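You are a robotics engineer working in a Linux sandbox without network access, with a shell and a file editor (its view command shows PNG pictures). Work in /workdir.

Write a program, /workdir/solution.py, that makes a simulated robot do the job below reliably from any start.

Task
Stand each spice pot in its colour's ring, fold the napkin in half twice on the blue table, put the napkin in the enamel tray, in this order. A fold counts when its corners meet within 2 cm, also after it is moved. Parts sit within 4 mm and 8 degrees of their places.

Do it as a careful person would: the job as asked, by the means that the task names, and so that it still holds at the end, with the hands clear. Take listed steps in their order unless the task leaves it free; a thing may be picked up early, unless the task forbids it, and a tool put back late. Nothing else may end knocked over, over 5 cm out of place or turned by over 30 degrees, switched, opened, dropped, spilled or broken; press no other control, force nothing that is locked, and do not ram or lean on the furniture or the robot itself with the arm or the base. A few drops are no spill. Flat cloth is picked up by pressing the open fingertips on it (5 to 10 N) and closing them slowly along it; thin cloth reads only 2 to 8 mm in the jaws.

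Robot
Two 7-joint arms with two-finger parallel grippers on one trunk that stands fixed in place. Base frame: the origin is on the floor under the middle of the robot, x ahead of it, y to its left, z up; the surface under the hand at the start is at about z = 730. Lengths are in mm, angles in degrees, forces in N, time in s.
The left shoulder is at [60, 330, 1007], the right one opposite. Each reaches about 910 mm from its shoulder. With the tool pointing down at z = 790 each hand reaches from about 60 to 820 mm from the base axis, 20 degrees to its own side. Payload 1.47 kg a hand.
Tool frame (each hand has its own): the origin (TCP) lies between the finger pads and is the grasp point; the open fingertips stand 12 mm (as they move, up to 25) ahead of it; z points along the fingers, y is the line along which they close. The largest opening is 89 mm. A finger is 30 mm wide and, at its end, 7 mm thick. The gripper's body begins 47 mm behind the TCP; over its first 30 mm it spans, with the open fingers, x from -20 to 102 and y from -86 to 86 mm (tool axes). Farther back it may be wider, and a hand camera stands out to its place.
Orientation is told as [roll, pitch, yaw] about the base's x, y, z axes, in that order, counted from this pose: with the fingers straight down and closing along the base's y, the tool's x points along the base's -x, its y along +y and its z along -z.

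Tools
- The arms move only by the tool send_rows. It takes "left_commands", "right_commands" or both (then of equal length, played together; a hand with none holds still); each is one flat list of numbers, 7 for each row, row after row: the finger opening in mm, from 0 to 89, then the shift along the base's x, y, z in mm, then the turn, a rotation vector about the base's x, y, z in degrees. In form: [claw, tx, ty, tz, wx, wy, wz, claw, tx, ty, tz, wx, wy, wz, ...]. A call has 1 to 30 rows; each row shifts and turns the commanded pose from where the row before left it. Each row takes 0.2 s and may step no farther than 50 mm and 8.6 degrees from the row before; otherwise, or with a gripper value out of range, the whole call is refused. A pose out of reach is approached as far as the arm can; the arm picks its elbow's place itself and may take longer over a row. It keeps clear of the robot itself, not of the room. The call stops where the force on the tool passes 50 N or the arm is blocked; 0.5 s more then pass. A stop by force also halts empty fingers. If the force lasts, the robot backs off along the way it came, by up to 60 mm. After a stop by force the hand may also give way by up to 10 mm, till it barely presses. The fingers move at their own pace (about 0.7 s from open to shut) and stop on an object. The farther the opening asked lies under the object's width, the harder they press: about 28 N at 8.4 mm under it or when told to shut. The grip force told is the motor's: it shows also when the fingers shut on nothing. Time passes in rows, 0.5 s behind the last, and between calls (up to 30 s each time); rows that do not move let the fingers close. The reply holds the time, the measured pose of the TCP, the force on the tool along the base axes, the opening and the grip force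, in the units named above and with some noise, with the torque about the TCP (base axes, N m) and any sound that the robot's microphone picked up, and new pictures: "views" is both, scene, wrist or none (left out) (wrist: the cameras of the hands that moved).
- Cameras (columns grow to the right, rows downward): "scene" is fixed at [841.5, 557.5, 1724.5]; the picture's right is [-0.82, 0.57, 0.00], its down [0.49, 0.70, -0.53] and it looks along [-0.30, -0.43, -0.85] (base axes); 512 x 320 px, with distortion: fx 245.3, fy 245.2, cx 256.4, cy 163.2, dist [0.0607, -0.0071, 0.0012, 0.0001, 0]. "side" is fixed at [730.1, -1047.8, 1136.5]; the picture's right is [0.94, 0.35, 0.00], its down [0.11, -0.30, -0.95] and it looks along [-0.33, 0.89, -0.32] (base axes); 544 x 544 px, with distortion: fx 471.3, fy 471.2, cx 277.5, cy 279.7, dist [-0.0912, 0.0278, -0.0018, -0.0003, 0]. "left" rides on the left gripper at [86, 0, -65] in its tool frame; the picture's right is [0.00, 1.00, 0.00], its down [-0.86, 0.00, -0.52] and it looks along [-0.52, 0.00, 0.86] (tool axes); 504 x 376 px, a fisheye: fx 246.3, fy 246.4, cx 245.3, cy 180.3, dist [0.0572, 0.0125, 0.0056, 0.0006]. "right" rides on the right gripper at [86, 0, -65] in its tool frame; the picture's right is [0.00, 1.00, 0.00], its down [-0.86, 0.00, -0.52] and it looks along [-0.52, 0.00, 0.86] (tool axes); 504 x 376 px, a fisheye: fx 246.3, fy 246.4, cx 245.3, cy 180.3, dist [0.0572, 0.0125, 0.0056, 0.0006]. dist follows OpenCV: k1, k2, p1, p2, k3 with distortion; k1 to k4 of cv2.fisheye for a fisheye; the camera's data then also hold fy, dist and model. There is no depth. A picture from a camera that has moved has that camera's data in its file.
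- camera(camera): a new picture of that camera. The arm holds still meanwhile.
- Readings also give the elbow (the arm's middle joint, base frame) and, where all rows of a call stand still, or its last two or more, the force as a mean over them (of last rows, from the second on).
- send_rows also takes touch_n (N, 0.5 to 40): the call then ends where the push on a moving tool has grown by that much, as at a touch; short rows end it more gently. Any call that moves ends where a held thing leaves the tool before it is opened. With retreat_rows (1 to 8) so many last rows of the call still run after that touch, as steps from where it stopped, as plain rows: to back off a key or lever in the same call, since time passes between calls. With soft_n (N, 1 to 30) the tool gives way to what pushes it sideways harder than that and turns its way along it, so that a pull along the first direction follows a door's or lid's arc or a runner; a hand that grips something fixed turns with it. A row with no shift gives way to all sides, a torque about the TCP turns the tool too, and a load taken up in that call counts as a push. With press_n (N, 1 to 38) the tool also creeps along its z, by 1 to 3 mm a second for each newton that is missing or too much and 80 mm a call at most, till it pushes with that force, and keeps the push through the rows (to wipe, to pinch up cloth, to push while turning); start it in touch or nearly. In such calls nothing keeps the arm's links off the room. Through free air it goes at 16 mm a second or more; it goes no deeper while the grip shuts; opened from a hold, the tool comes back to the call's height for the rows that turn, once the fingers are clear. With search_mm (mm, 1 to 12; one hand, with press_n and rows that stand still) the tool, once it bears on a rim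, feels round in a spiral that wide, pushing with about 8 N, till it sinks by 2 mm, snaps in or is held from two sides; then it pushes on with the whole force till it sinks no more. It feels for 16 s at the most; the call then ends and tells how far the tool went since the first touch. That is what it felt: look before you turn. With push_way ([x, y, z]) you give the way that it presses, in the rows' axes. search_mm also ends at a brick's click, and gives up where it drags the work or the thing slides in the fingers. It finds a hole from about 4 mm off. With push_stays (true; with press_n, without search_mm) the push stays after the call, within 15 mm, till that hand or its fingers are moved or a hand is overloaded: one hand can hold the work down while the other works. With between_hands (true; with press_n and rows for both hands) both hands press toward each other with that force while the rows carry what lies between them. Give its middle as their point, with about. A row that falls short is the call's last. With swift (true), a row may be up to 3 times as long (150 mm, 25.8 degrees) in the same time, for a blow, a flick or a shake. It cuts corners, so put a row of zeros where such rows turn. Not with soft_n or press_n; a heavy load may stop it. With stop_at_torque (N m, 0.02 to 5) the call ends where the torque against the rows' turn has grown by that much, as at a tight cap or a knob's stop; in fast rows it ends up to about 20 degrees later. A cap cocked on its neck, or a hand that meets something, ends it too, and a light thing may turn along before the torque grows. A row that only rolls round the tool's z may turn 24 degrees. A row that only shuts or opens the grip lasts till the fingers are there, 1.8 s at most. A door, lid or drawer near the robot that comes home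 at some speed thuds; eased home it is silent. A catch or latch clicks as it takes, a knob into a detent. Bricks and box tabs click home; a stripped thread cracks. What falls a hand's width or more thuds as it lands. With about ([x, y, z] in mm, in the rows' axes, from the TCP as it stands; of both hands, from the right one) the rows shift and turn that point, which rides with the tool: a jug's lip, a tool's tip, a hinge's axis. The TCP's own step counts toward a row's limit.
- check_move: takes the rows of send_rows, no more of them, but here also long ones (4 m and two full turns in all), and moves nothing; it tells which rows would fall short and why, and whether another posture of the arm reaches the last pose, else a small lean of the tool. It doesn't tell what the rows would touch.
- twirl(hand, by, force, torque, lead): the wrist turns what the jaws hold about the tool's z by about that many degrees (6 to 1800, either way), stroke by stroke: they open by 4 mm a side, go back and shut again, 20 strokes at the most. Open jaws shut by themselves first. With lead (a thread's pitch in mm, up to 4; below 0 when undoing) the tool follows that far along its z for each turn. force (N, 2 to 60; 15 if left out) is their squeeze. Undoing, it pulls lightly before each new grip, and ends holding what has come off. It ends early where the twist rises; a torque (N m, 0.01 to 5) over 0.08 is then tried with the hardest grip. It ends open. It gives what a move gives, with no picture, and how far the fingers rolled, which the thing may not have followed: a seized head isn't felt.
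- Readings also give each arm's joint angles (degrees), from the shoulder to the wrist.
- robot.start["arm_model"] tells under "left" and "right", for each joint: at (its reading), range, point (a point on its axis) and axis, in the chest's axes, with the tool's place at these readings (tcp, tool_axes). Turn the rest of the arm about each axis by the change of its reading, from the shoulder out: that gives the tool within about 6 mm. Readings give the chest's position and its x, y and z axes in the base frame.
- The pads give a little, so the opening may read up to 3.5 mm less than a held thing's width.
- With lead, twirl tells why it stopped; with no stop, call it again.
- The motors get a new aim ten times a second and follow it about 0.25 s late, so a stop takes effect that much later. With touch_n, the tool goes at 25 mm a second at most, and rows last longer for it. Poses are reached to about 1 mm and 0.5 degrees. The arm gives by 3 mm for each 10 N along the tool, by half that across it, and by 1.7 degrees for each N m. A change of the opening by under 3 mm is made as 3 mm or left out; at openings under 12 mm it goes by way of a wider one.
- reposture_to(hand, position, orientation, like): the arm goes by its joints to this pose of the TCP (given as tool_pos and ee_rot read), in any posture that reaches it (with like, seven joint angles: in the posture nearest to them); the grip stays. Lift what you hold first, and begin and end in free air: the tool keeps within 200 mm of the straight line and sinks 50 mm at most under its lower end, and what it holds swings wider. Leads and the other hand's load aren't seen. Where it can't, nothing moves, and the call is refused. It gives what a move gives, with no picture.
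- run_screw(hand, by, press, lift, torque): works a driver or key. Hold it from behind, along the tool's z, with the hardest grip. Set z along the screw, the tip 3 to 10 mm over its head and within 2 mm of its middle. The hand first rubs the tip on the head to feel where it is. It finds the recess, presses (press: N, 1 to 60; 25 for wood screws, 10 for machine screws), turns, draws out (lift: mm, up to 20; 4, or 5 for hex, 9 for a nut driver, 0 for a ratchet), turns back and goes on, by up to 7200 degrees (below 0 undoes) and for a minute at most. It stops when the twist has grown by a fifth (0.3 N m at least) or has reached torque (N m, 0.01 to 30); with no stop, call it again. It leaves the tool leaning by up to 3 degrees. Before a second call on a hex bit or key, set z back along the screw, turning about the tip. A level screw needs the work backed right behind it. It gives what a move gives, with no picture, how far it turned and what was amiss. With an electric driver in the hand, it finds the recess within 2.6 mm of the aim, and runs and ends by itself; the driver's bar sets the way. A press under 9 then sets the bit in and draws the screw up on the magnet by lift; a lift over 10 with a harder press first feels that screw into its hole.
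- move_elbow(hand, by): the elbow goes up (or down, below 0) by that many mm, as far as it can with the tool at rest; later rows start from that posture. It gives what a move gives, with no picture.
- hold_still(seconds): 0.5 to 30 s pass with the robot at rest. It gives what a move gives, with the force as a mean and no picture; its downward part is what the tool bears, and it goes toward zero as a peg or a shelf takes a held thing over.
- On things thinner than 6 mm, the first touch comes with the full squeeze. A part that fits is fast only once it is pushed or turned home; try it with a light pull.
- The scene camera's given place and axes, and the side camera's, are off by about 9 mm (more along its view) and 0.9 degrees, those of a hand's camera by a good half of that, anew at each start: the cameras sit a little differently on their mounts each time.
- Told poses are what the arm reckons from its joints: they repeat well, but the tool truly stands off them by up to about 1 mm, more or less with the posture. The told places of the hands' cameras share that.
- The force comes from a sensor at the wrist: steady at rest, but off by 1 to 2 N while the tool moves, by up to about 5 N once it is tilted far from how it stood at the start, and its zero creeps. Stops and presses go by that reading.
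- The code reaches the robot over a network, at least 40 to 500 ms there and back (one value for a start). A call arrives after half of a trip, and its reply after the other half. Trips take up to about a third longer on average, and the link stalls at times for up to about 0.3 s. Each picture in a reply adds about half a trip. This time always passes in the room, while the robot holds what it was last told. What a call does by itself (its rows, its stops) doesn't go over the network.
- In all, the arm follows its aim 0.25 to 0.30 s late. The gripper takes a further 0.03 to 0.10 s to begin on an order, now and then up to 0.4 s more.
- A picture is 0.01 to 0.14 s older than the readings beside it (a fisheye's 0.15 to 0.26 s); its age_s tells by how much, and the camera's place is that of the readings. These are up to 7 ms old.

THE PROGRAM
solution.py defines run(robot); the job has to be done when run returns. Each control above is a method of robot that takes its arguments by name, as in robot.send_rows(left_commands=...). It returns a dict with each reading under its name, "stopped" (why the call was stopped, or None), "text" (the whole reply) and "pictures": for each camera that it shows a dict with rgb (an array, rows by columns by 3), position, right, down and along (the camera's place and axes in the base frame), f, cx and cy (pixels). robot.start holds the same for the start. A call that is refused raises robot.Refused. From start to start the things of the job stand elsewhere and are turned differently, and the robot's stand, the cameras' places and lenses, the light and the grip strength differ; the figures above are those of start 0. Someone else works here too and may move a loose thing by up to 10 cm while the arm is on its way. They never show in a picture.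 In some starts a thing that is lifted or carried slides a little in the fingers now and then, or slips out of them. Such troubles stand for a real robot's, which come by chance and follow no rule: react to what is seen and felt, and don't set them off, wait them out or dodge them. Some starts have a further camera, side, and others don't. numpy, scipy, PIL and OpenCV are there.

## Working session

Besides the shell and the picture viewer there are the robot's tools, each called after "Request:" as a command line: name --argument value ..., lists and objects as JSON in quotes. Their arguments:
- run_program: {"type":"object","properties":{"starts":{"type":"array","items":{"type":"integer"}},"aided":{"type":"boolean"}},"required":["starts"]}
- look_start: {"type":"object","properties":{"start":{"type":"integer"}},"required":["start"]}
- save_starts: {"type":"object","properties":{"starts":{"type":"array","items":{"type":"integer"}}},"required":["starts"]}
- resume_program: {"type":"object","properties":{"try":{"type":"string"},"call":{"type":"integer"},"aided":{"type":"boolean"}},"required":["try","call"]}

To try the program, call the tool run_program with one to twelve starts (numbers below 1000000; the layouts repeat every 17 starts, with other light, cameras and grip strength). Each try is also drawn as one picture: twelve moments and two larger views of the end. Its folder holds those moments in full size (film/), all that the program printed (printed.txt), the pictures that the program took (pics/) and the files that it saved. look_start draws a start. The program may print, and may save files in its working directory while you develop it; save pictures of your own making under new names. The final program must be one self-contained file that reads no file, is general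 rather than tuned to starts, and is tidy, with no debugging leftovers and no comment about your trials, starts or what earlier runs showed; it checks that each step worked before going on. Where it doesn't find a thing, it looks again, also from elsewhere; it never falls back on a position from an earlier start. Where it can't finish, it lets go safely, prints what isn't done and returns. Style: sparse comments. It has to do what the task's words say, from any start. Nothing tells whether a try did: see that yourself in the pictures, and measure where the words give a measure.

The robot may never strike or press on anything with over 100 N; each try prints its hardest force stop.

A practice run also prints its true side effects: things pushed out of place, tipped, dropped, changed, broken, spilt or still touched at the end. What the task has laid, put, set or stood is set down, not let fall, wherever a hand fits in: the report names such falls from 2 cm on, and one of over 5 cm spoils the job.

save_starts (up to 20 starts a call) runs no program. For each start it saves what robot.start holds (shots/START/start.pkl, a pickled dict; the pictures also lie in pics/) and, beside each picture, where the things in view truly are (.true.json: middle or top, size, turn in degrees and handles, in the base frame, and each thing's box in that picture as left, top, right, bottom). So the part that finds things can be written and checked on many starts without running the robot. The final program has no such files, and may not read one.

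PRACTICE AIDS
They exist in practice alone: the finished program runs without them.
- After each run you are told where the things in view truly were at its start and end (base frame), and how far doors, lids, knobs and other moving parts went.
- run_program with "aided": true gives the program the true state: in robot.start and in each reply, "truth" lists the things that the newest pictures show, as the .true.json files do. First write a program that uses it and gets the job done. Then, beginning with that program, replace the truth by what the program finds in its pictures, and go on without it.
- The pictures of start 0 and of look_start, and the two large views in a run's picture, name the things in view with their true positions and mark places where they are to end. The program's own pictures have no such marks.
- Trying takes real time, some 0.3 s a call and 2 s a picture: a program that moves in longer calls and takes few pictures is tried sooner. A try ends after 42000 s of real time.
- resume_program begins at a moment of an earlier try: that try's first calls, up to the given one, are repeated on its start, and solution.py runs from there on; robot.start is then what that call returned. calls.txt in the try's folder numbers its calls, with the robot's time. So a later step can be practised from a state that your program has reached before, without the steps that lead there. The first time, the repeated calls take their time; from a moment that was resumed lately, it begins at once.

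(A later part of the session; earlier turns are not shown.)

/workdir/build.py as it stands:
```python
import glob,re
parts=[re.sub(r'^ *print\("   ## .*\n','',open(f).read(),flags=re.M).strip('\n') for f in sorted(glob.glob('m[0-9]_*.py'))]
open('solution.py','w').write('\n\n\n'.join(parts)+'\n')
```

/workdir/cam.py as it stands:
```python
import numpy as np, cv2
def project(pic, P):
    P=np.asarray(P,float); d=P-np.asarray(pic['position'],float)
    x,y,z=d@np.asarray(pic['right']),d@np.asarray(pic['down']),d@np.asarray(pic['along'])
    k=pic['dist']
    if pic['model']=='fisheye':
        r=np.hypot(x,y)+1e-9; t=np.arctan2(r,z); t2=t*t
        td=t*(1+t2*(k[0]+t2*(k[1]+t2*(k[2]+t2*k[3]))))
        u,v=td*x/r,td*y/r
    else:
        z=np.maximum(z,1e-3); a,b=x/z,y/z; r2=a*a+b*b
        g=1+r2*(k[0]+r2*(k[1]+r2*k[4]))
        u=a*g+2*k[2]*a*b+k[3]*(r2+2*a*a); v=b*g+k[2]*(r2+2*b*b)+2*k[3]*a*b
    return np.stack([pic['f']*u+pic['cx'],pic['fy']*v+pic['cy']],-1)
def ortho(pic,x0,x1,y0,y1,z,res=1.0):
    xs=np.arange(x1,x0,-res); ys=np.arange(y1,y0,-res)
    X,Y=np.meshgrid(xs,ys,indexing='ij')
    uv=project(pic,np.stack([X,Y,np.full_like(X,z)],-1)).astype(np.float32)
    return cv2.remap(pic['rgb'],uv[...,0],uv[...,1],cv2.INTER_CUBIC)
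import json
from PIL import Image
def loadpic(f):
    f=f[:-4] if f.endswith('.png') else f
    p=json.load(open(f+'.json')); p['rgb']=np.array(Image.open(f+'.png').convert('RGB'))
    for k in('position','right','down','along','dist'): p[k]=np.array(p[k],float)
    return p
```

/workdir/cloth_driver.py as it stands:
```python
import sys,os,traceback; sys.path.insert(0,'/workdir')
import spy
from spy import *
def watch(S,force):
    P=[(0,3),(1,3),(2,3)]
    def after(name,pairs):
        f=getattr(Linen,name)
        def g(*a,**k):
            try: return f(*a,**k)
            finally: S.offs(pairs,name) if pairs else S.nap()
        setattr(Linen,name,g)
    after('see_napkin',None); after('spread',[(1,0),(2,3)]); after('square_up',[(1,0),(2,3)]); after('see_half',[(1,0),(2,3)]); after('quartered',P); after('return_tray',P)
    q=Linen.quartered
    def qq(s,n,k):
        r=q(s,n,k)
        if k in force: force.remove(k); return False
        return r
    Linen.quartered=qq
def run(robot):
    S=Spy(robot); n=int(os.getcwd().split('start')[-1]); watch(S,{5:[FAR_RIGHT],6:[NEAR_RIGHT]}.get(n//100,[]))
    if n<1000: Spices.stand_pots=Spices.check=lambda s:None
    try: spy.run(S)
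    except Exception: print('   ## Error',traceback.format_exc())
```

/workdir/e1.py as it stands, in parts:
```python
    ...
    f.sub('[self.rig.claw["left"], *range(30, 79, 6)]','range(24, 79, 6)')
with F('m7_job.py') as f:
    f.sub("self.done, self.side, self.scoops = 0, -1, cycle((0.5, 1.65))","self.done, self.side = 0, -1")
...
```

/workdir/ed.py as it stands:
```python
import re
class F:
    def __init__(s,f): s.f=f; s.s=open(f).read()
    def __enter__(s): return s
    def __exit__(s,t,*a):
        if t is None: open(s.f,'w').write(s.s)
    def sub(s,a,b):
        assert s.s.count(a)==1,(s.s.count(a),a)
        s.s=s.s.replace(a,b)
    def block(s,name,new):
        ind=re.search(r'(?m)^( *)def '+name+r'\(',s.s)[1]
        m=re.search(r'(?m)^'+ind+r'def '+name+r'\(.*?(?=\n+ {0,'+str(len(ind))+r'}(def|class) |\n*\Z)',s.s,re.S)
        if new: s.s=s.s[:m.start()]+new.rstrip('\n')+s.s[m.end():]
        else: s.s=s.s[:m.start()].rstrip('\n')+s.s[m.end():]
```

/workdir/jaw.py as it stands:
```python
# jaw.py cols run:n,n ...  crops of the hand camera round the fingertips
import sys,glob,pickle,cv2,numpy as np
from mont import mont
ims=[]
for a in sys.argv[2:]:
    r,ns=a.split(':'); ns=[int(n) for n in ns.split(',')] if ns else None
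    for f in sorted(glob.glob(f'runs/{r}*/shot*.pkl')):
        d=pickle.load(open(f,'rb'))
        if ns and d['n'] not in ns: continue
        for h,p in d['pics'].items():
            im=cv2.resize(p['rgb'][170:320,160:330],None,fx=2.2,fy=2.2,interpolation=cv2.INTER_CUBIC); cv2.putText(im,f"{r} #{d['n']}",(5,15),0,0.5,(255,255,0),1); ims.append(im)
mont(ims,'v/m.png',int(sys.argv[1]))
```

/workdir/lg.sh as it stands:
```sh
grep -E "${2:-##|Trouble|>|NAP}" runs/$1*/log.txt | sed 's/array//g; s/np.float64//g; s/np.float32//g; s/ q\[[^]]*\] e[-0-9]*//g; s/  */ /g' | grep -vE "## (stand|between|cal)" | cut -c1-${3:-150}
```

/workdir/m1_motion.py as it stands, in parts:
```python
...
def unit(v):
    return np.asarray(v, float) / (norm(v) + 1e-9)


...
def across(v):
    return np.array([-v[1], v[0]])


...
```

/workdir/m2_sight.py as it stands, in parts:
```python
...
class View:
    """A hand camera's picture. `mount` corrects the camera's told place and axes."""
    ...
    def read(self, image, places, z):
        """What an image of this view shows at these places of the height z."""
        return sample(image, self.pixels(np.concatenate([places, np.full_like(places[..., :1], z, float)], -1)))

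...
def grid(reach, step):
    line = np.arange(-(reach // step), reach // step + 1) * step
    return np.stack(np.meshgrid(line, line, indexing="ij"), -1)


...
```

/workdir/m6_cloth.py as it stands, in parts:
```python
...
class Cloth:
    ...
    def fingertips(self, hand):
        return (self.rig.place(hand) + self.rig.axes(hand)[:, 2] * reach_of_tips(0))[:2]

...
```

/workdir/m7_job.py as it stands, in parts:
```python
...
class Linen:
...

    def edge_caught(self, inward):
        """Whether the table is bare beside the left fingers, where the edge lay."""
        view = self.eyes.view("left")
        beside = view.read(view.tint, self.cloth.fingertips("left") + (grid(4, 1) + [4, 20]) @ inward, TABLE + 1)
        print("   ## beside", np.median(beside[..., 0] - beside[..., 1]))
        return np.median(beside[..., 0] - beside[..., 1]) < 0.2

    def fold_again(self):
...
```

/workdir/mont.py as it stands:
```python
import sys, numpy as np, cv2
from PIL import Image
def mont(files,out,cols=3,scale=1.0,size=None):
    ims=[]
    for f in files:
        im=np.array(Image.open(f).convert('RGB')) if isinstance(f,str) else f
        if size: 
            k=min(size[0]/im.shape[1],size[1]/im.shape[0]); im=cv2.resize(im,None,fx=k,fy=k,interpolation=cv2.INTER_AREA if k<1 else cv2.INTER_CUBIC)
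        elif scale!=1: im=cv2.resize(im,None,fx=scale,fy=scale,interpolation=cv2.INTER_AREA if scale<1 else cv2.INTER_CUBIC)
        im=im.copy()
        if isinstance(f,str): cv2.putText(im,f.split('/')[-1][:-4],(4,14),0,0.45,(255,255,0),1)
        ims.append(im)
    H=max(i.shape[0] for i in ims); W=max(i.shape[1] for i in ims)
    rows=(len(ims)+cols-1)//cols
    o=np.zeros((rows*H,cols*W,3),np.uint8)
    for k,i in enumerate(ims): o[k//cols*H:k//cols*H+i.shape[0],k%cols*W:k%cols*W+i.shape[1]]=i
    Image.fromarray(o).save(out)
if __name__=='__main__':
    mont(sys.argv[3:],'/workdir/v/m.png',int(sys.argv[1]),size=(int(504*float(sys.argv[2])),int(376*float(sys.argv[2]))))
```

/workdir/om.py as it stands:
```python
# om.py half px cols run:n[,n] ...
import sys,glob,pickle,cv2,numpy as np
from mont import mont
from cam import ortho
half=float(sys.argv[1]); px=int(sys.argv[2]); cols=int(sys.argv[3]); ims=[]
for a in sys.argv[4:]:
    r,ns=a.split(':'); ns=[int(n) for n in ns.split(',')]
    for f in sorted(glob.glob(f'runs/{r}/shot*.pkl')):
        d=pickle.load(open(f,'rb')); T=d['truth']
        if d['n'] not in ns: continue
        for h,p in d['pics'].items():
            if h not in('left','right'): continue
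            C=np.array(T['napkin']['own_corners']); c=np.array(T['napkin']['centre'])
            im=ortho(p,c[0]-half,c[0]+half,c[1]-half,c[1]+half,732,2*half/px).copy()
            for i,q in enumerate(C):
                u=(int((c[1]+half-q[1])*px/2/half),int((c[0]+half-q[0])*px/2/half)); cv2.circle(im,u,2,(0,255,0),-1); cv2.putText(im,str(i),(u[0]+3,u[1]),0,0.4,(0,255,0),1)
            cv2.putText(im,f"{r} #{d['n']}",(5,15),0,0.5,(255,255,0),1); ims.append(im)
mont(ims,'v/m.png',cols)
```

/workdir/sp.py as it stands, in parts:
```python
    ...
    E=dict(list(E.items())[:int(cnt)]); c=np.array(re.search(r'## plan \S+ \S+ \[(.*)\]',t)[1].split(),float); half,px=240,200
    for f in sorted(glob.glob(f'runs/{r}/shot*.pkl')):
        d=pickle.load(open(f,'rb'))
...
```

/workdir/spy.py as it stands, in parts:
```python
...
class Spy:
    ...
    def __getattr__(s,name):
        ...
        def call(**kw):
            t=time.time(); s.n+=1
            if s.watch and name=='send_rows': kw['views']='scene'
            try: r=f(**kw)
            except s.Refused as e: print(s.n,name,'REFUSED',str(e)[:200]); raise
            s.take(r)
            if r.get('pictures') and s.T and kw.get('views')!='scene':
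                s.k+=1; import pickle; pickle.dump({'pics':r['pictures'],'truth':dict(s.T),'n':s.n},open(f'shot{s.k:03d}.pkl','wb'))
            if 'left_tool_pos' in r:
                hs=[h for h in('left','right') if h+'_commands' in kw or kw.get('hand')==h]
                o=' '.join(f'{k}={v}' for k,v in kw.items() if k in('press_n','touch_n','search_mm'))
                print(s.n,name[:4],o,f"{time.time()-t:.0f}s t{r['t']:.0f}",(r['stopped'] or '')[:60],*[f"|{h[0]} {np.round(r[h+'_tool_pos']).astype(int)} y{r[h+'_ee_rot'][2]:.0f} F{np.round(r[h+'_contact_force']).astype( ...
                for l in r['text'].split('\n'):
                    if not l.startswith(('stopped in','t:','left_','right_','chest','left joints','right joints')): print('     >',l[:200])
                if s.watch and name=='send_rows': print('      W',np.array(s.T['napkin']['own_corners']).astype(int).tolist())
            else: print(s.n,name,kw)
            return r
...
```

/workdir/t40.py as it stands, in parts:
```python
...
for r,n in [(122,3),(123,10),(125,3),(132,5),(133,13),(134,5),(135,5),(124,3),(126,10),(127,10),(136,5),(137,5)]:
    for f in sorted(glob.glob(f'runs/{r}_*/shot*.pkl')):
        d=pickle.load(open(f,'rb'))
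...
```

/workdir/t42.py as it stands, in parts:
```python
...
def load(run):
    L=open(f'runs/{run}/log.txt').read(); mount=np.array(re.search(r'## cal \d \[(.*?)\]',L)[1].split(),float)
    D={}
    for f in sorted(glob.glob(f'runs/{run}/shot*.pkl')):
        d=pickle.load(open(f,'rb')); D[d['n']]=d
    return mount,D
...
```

```bash
cd /workdir && python3 jaw.py 4 143:5,8 141:5,8; cp v/m.png v/a.png; python3 om.py 125 374 4 143_start1031:20 141_start1031:20 140_start1028:421 140_start1025:428; python3 -c "
import cv2,numpy as np
a,b=cv2.imread('v/a.png'),cv2.imread('v/m.png'); w=min(a.shape[1],b.shape[1]); cv2.imwrite('v/m.png',np.vstack([a[:,:w],b[:,:w]]))"
```

```text
(no output)
```

View /workdir/v/m.png

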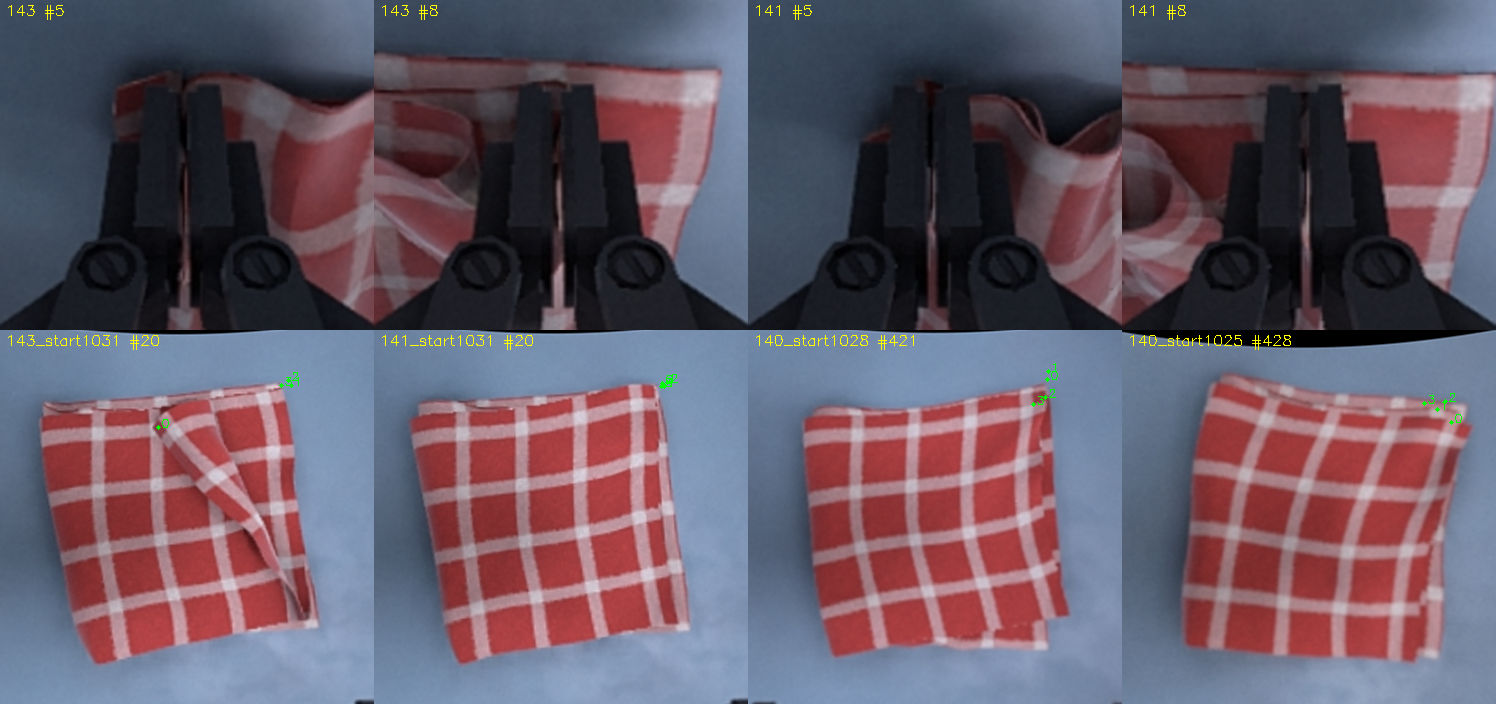

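```bash
cd /workdir && cat > t43.py <<'E'
from spy import *
import pickle,re
from mont import mont
items=[(122,3),(123,10),(125,3),(132,5),(133,13),(134,5),(135,5),(124,3),(126,10),(127,10),(136,5),(137,5)]
items=[(glob.glob(f'runs/{r}_*')[0],n) for r,n in items]
for d in sorted(glob.glob('runs/13[89]_*')+glob.glob('runs/1[4-9]?_*')):
    try: L=open(d+'/log.txt').read()
    except: continue
    items+=[(d,int(n)) for n in re.findall(r'(\d+) camera.*\n *## beside',L)]
ims=[]
for r,n in items:
    for f in sorted(glob.glob(f'{r}/shot*.pkl')):
        d=pickle.load(open(f,'rb'))
        if d['n']!=n: continue
        v=View(d['pics']['left'],np.zeros(6),2)
        tool=v.told@np.array([[0,1,0],[-0.857,0,-0.515],[-0.515,0,0.857]]); tcp=v.place-tool@CAMERA; tip=(tcp+tool[:,2]*25)[:2]
        back=-unit(tool[:2,0]); left=across(-back); C=np.array(d['truth']['napkin']['own_corners'])
        im=cv2.resize(d['pics']['left']['rgb'][185:265,195:285],None,fx=2.4,fy=2.4,interpolation=cv2.INTER_CUBIC)
        cv2.putText(im,f"{r[5:].replace('_start',' ')} #{n}",(5,15),0,0.45,(255,255,0),1)
        cv2.putText(im,f"c0 {(C[0,:2]-tip)@left:.0f},{C[0,2]-730:.0f} c1 {(C[1,:2]-tip)@left:.0f},{C[1,2]-730:.0f}",(5,32),0,0.45,(255,255,0),1); ims.append(im); break
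mont(ims,'v/m.png',7)
E
python3 t43.py
```

```text
(no output)
```

View /workdir/v/m.png

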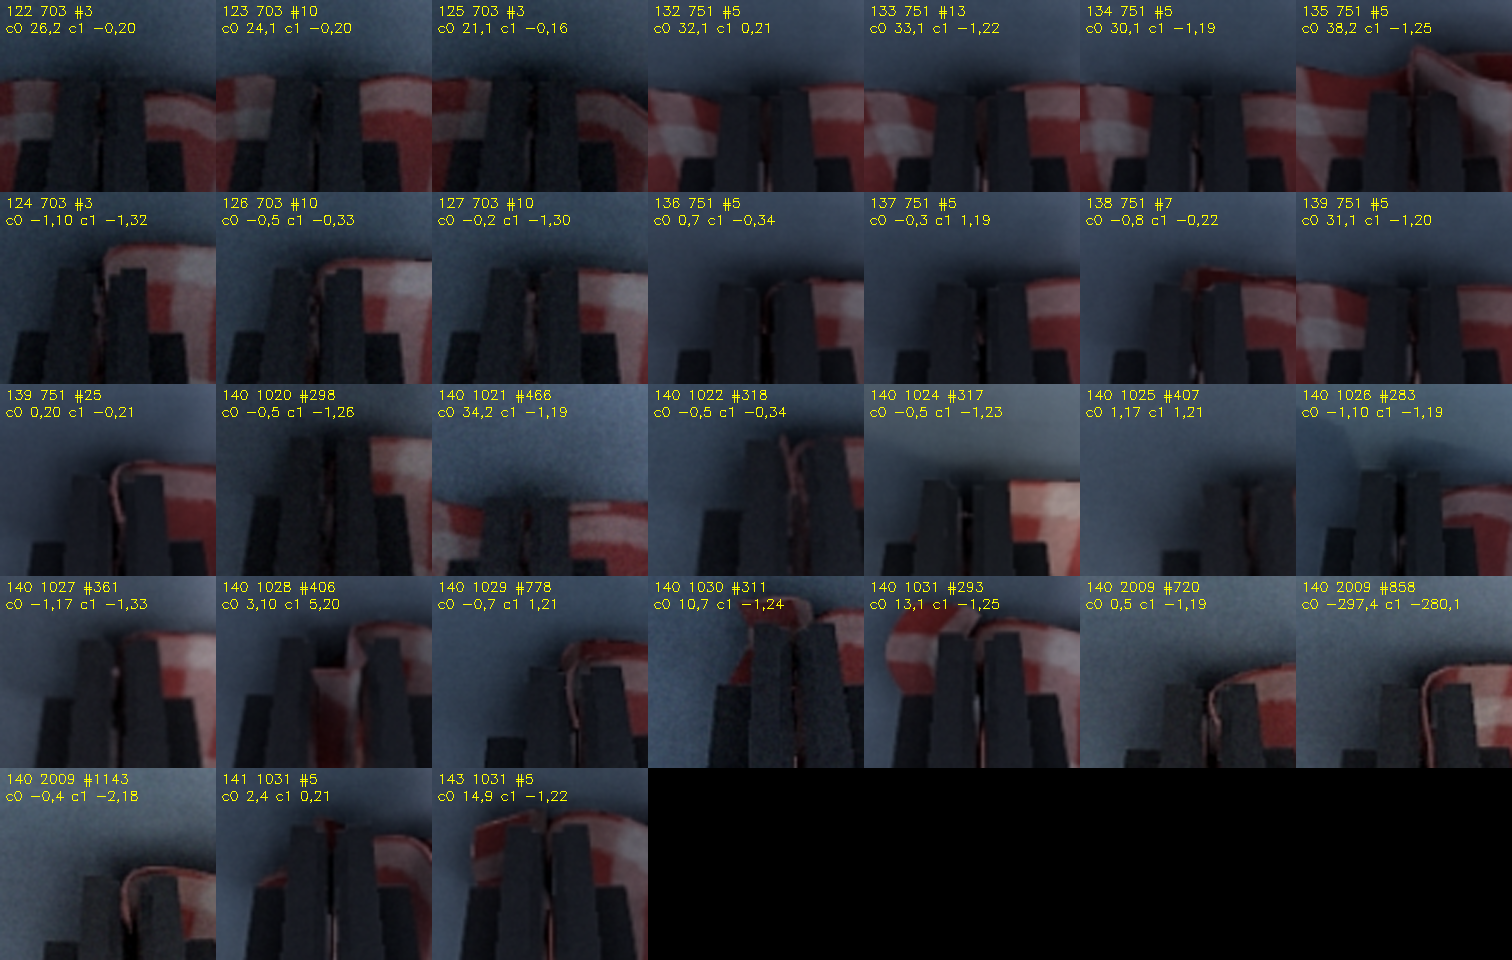

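```bash
cd /workdir && python3 - <<'E'
s=open('t43.py').read()
i=s.index("        im=cv2.resize")
s=s[:i]+'''        L=open(r+'/log.txt').read(); m=re.findall(r'## cal \\d \\[(.*?)\\]',L)
        k=r.split('start')[1]
        if not m: m=re.findall(r'## cal \\d \\[(.*?)\\]',open({'703':'runs/116_start703','751':'runs/129_start751','1031':'runs/140_start1031'}[k]+'/log.txt').read())
        v=View(d['pics']['left'],np.array(m[-1].split(),float),2)
        t=v.read(v.tint,tip+(grid(12,1)+[2,19])@[back,left],TABLE+1)
        warm=t[...,0]-t[...,1]>0.2
        print(r[5:],n,round((C[0,:2]-tip)@left),'red',(t[...,0]>0.4).sum(),(t[...,0]>0.5).sum(),'warm',warm.sum(),'wb',(warm&((t[...,2]>-0.25)|(t[...,0]>0.45))).sum()); break
'''
exec(s)
E
```

```text
122_start703 3 26 red 168 127 warm 389 wb 304
123_start703 10 24 red 155 127 warm 374 wb 272
125_start703 3 21 red 171 143 warm 322 wb 201
132_start751 5 32 red 221 179 warm 476 wb 418
133_start751 13 33 red 210 163 warm 471 wb 407
134_start751 5 30 red 234 185 warm 500 wb 446
135_start751 5 38 red 272 213 warm 549 wb 493
124_start703 3 -1 red 0 0 warm 0 wb 0
126_start703 10 0 red 0 0 warm 0 wb 0
127_start703 10 0 red 0 0 warm 0 wb 0
136_start751 5 0 red 0 0 warm 0 wb 0
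137_start751 5 0 red 0 0 warm 0 wb 0
138_start751 7 0 red 0 0 warm 0 wb 0
139_start751 5 31 red 214 163 warm 453 wb 400
139_start751 25 0 red 0 0 warm 0 wb 0
140_start1020 298 0 red 0 0 warm 0 wb 0
140_start1021 466 34 red 177 135 warm 426 wb 364
140_start1022 318 0 red 0 0 warm 0 wb 0
140_start1024 317 0 red 0 0 warm 2 wb 0
140_start1025 407 1 red 0 0 warm 0 wb 0
140_start1026 283 -1 red 0 0 warm 0 wb 0
140_start1027 361 -1 red 0 0 warm 0 wb 0
140_start1028 406 3 red 0 0 warm 10 wb 0
140_start1029 778 0 red 0 0 warm 0 wb 0
140_start1030 311 10 red 49 42 warm 90 wb 46
140_start1031 293 13 red 124 102 warm 225 wb 185
140_start2009 720 0 red 0 0 warm 0 wb 0
140_start2009 858 -297 red 0 0 warm 0 wb 0
140_start2009 1143 0 red 0 0 warm 0 wb 0
141_start1031 5 2 red 22 15 warm 45 wb 16
143_start1031 5 14 red 98 73 warm 157 wb 82
```

```bash
cd /workdir && python3 - <<'E'
from ed import F
with F('m7_job.py') as f:
    f.block('edge_caught','''    def edge_caught(self, inward):
        """Whether the table is bare beside the left fingers, where the edge lay."""
        view = self.eyes.view("left")
        beside = view.read(view.tint, self.cloth.fingertips("left") + (grid(12, 1) + [2, 19]) @ inward, TABLE + 1)
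        print("   ## beside", np.mean(beside[..., 0] - beside[..., 1] > 0.2))
        return np.mean(beside[..., 0] - beside[..., 1] > 0.2) < 0.16
''')
E
cat > vs.txt <<'E'
[dict(run='140_start1031',call=288,SCOOPS=((-1.5,HANDS),(2,["left"]),(3.5,["left"]))),
 dict(run='140_start1031',call=288,SCOOPS=((-0.6,HANDS),(2,["left"]),(3.5,["left"]))),
 dict(run='140_start2009',call=340,filled=list(COLOURS))]
E
echo 0 > q.txt
```

```text
(no output)
```

Request:
resume_program --try "140_start1031" --call 288 --aided true

```text
start 1031: the program ran to its end; ended at 579 s after 24 calls; force stops 0; side effects: none; picture: runs/144_start1031/film.png
truly, at the start (base frame, mm): spice stand middle [595.0, -375.0, 743.0], turned -90.0 degrees; salt pot middle [752.0, -620.0, 758.0], turned -123.0 degrees; pepper pot middle [365.0, -244.0, 758.0], turned -104.0 degrees; chilli pot middle [606.0, -520.0, 758.0], turned 17.0 degrees; turmeric pot middle [734.0, -553.0, 758.0], turned 53.0 degrees; coriander pot middle [649.0, -611.0, 758.0], turned 162.0 degrees; cumin pot middle [360.0, -448.0, 758.0], turned 61.0 degrees; ginger pot middle [509.0, -485.0, 758.0], turned 86.0 degrees; cloves pot middle [585.0, -646.0, 758.0], turned 98.0 degrees; napkin middle [527.0, 268.0, 749.0], its own corners [[471.0, 377.0, 735.0], [397.0, 182.0, 735.0], [561.0, 140.0, 735.0], [643.0, 345.0, 735.0]], 39% lying open; blue table top [690.0, -55.0, 730.0], turned -90.0 degrees; linen tray top [529.0, 266.0, 734.0], turned -104.0 degrees; enamel tray middle [529.0, 266.0, 742.0], turned -104.0 degrees; folded teal t-shirt middle [828.0, -362.0, 761.0], turned -89.0 degrees
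truly, at the end (base frame, mm): spice stand middle [595.0, -375.0, 743.0], turned -90.0 degrees; salt pot middle [595.0, -429.0, 770.0], turned -100.0 degrees; pepper pot middle [637.0, -409.0, 770.0], turned -68.0 degrees; chilli pot middle [648.0, -363.0, 770.0], turned -41.0 degrees; turmeric pot middle [618.0, -326.0, 770.0], turned 46.0 degrees; coriander pot middle [573.0, -326.0, 770.0], turned -146.0 degrees; cumin pot middle [543.0, -363.0, 770.0], turned 160.0 degrees; ginger pot middle [553.0, -409.0, 770.0], turned 54.0 degrees; cloves pot middle [596.0, -376.0, 770.0], turned 125.0 degrees; napkin middle [403.0, -50.0, 733.0], its own corners [[503.0, -115.0, 734.0], [491.0, -118.0, 733.0], [490.0, -116.0, 732.0], [487.0, -111.0, 731.0]], 27% lying open; blue table top [690.0, -55.0, 730.0], turned -90.0 degrees; linen tray top [400.0, 385.0, 734.0], turned -180.0 degrees
```

Request:
resume_program --try "140_start1031" --call 288 --aided true

```text
start 1031: the program ran to its end; ended at 584 s after 28 calls; force stops 0; side effects: none; picture: runs/145_start1031/film.png
truly, at the start (base frame, mm): spice stand middle [595.0, -375.0, 743.0], turned -90.0 degrees; salt pot middle [752.0, -620.0, 758.0], turned -123.0 degrees; pepper pot middle [365.0, -244.0, 758.0], turned -104.0 degrees; chilli pot middle [606.0, -520.0, 758.0], turned 17.0 degrees; turmeric pot middle [734.0, -553.0, 758.0], turned 53.0 degrees; coriander pot middle [649.0, -611.0, 758.0], turned 162.0 degrees; cumin pot middle [360.0, -448.0, 758.0], turned 61.0 degrees; ginger pot middle [509.0, -485.0, 758.0], turned 86.0 degrees; cloves pot middle [585.0, -646.0, 758.0], turned 98.0 degrees; napkin middle [527.0, 268.0, 749.0], its own corners [[471.0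, 377.0, 735.0], [397.0, 182.0, 735.0], [561.0, 140.0, 735.0], [643.0, 345.0, 735.0]], 39% lying open; blue table top [690.0, -55.0, 730.0], turned -90.0 degrees; linen tray top [529.0, 266.0, 734.0], turned -104.0 degrees; enamel tray middle [529.0, 266.0, 742.0], turned -104.0 degrees; folded teal t-shirt middle [828.0, -362.0, 761.0], turned -89.0 degrees
truly, at the end (base frame, mm): spice stand middle [595.0, -375.0, 743.0], turned -90.0 degrees; salt pot middle [595.0, -429.0, 770.0], turned -100.0 degrees; pepper pot middle [637.0, -409.0, 770.0], turned -68.0 degrees; chilli pot middle [648.0, -363.0, 770.0], turned -41.0 degrees; turmeric pot middle [618.0, -326.0, 770.0], turned 46.0 degrees; coriander pot middle [573.0, -326.0, 770.0], turned -146.0 degrees; cumin pot middle [543.0, -363.0, 770.0], turned 160.0 degrees; ginger pot middle [553.0, -409.0, 770.0], turned 54.0 degrees; cloves pot middle [596.0, -376.0, 770.0], turned 125.0 degrees; napkin middle [402.0, -50.0, 733.0], its own corners [[484.0, -129.0, 739.0], [479.0, -131.0, 732.0], [482.0, -130.0, 732.0], [480.0, -126.0, 731.0]], 27% lying open; blue table top [690.0, -55.0, 730.0], turned -90.0 degrees; linen tray top [400.0, 385.0, 734.0], turned -180.0 degrees
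```

```bash
cd /workdir; for r in 144 145; do ./lg.sh $r "##|NAP|^([0-9]|1[0-5]) send" 120; done; python3 jaw.py 4 144: 145:
```

```text
 ## variant {'run': '140_start1031', 'call': 288, 'SCOOPS': ((-1.5, ('left', 'right')), (2, ['left']), (3.5, ['left']))}
1 send touch_n=10 16s t529 |l [469 195 755] y-178 F[0 1 0] gap54.8 g0 T[-120 20 -10] |r [328 190 756] y2 F[ 0 -1 -1] gap
2 send press_n=9 11s t531 |l [470 193 752] y-178 F[ 0 -1 7] gap55.9 g2 T[-390 0 -10] |r [328 191 754] y2 F[-1 -3 10] gap
3 send press_n=9 37s t534 |l [472 169 757] y-178 F[0 2 8] gap3.0 g8 T[-100 50 -10] |r [331 168 757] y3 F[1 2 9] gap9.6 g
4 send 23s t537 |l [470 168 760] y-178 F[ 0 0 -1] gap3.0 g7 T[-70 -20 -10] |r [329 164 758] y3 F[0 0 2] gap9.6 g27 T[110
 ## beside 0.0
 NAP #5 [[479, 171, 736], [478, 168, 764], [486, -119, 731], [483, -115, 731]] 0.47 764.0 d [28, 289, 5, 286, 290, 284]
6 send 18s t538 |l [471 138 810] y-177 F[-1 1 -1] gap3.0 g8 T[-100 -30 -10] |r [330 130 808] y2 F[ 1 0 -1] gap9.2 g26 T[
7 send 42s t542 |l [472 -78 769] y-173 F[0 1 7] gap3.0 g8 T[-160 60 0] |r [332 -94 766] y7 F[2 0 0] gap9.2 g26 T[ 50 110
 ## lag [ 489.8 -114. ] [15.7 36.3] [ 3.7 -12.5] -17
9 send 61s t548 |l [473 -66 762] y-173 F[0 1 0] gap3.0 g8 T[-130 10 0] |r [335 -87 766] y7 F[0 0 0] gap9.2 g25 T[30 30 5
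 ## lag [ 491.2 -109. ] [16.6 44.2] [4.6 2.7] -1
11 send 60s t554 |l [478 -74 767] y-172 F[-1 0 0] gap3.0 g8 T[-70 -10 0] |r [338 -91 766] y8 F[ 1 -1 0] gap9.2 g26 T[80 
 ## lag [ 490.4 -108.1] [10.8 35. ] [-1.2 -5. ] -9
13 send 14s t555 |l [479 -85 764] y-173 F[0 1 0] gap24.4 g0 T[-110 50 0] |r [ 339 -102 764] y7 F[ 0 0 -1] gap23.7 g0 T[7
14 send 18s t558 |l [476 -49 762] y-173 F[0 1 0] gap24.4 g0 T[-100 -10 0] |r [337 -65 762] y7 F[ 0 -1 0] gap23.7 g0 T[ 9
15 send press_n=8 15s t560 |l [477 -49 758] y-173 F[-2 2 8] gap24.4 g0 T[-10 70 0] |r [338 -64 757] y7 F[-2 -2 10] gap23
 ## napkin ((0.26), np.True_, [[303, 19], [473, 52], [506, -115], [324, -147]])
 NAP #24 [[503, -115, 734], [491, -118, 733], [490, -116, 732], [487, -111, 731]] 0.27 748.0 d [12, 2, 5, 16, 13, 8]
 ## quarter [173. 170.2 184.4 167.5]
 ## parting [1.8 1.9] 0
 ## offs quartered #24 [[16, -4, 3], [4, -7, 2], [3, -5, 1]] max 17
 ## variant {'run': '140_start1031', 'call': 288, 'SCOOPS': ((-0.6, ('left', 'right')), (2, ['left']), (3.5, ['left']))}
1 send touch_n=10 11s t529 |l [469 196 756] y-178 F[ 0 1 -1] gap54.8 g0 T[-90 -40 -10] |r [328 190 756] y2 F[ 0 0 -1] ga
2 send press_n=9 6s t531 |l [470 193 752] y-178 F[-1 -1 8] gap55.9 g2 T[-370 10 -30] |r [328 192 753] y2 F[-1 -2 10] gap
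3 send press_n=9 25s t534 |l [470 169 756] y-178 F[-1 3 7] gap1.9 g5 T[-90 80 -20] |r [331 168 756] y3 F[1 1 9] gap3.7 g
4 send 17s t537 |l [470 169 761] y-178 F[0 1 0] gap1.9 g4 T[-100 0 -10] |r [329 164 757] y3 F[1 0 2] gap3.7 g28 T[ 10 -3
 ## beside 0.2656
 NAP #5 [[484, 185, 739], [476, 170, 752], [482, -120, 731], [480, -117, 731]] 0.47 757.0 d [21, 290, 3, 302, 305, 287]
6 send 15s t539 |l [470 195 759] y-177 F[ 0 1 -1] gap55.1 g0 T[-110 -30 0]
7 send touch_n=10 6s t540 |l [469 196 758] y-177 F[ 0 1 -1] gap55.1 g0 T[-90 0 -10]
8 send press_n=9 10s t542 |l [470 195 753] y-177 F[-3 3 10] gap56.2 g3 T[ 30 130 20]
9 send press_n=9 29s t545 |l [472 172 756] y-177 F[0 3 9] gap5.9 g7 T[-110 30 -10]
10 send 18s t547 |l [470 172 760] y-177 F[ 0 1 -1] gap2.2 g28 T[-120 -20 0]
 ## beside 0.0
 NAP #11 [[479, 170, 735], [475, 172, 765], [483, -120, 731], [480, -116, 731]] 0.46 766.0 d [30, 294, 5, 286, 290, 290]
12 send 12s t549 |l [472 136 810] y-178 F[ 0 1 -1] gap2.2 g28 T[-140 -10 0] |r [330 131 809] y3 F[ 0 -1 0] gap3.7 g28 T[
13 send 32s t553 |l [472 -76 766] y-173 F[0 1 0] gap2.2 g27 T[-130 30 -20] |r [331 -96 765] y7 F[ 0 0 -1] gap3.7 g28 T[4
 ## lag [ 486.9 -121.4] [13.4 46.1] [ 1.4 -17.3] -12
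15 send 42s t558 |l [473 -64 767] y-173 F[0 1 0] gap2.2 g28 T[-110 0 -10] |r [331 -82 766] y7 F[ 0 0 -1] gap3.7 g28 T[-1
 ## lag [ 484.3 -124.8] [ 9.1 61.6] [-2.9 -0.3] 4
 ## napkin ((0.26), np.True_, [[311, 31], [489, 37], [488, -130], [313, -137]])
 NAP #28 [[484, -129, 739], [479, -131, 732], [482, -130, 732], [480, -126, 731]] 0.27 755.0 d [8, 3, 4, 9, 7, 5]
 ## quarter [178.6 167.2 175.1 168.1]
 ## parting [1.7 3.1] 0
 ## offs quartered #28 [[4, -3, 8], [-1, -5, 1], [2, -4, 1]] max 9
```

```bash
cd /workdir && python3 build.py && python3 -m pyflakes solution.py 2>/dev/null; python3 -c "import solution"; grep -n "##\|print(" solution.py; grep -n "def stroke_out" -A8 solution.py; wc -l solution.py; cp solution.py sol_146.py
```

```text
568:def footprint(spot, angle):
642:            room = min(self.room(footprint(spot, angle), colour), 18) - 30 * any(abs(wrap(angle - a, 180)) < 35 for a in blocked)
828:            angle = max(range(0, 180, 10), key=lambda a: self.clearance(footprint(spot, a), other))
895:                print("Trouble:", trouble)
1615:                print("Trouble:", trouble)
1648:    print("Not done: " + "; ".join(undone) if undone else "Done.")
1260:    def stroke_out(self, ahead):
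1261-        """One finger pins the cloth while the other strokes the edge out."""
1262-        rig, widths = self.rig, range(24, 79, 6)
1263-        rig.rows({h: [[widths[0], *STILL]] * 4 for h in HANDS}, press_n=8)
1264-        rig.rows({h: [[b, *(ahead * (b - a) / 2), reach_of_tips(b) - reach_of_tips(a), 0, 0, 0]
1265-                      for a, b in zip(widths, widths[1:])] + [[widths[-1], *STILL]] * 10 for h in HANDS}, press_n=8)
1266-        rig.rows({h: [[widths[-1], 0, 0, dz, 0, 0, 0] for dz in (10, 30, 40)] for h in HANDS})
1267-
1268-    def lay_alone(self, hand, middle):
1648 solution.py
```

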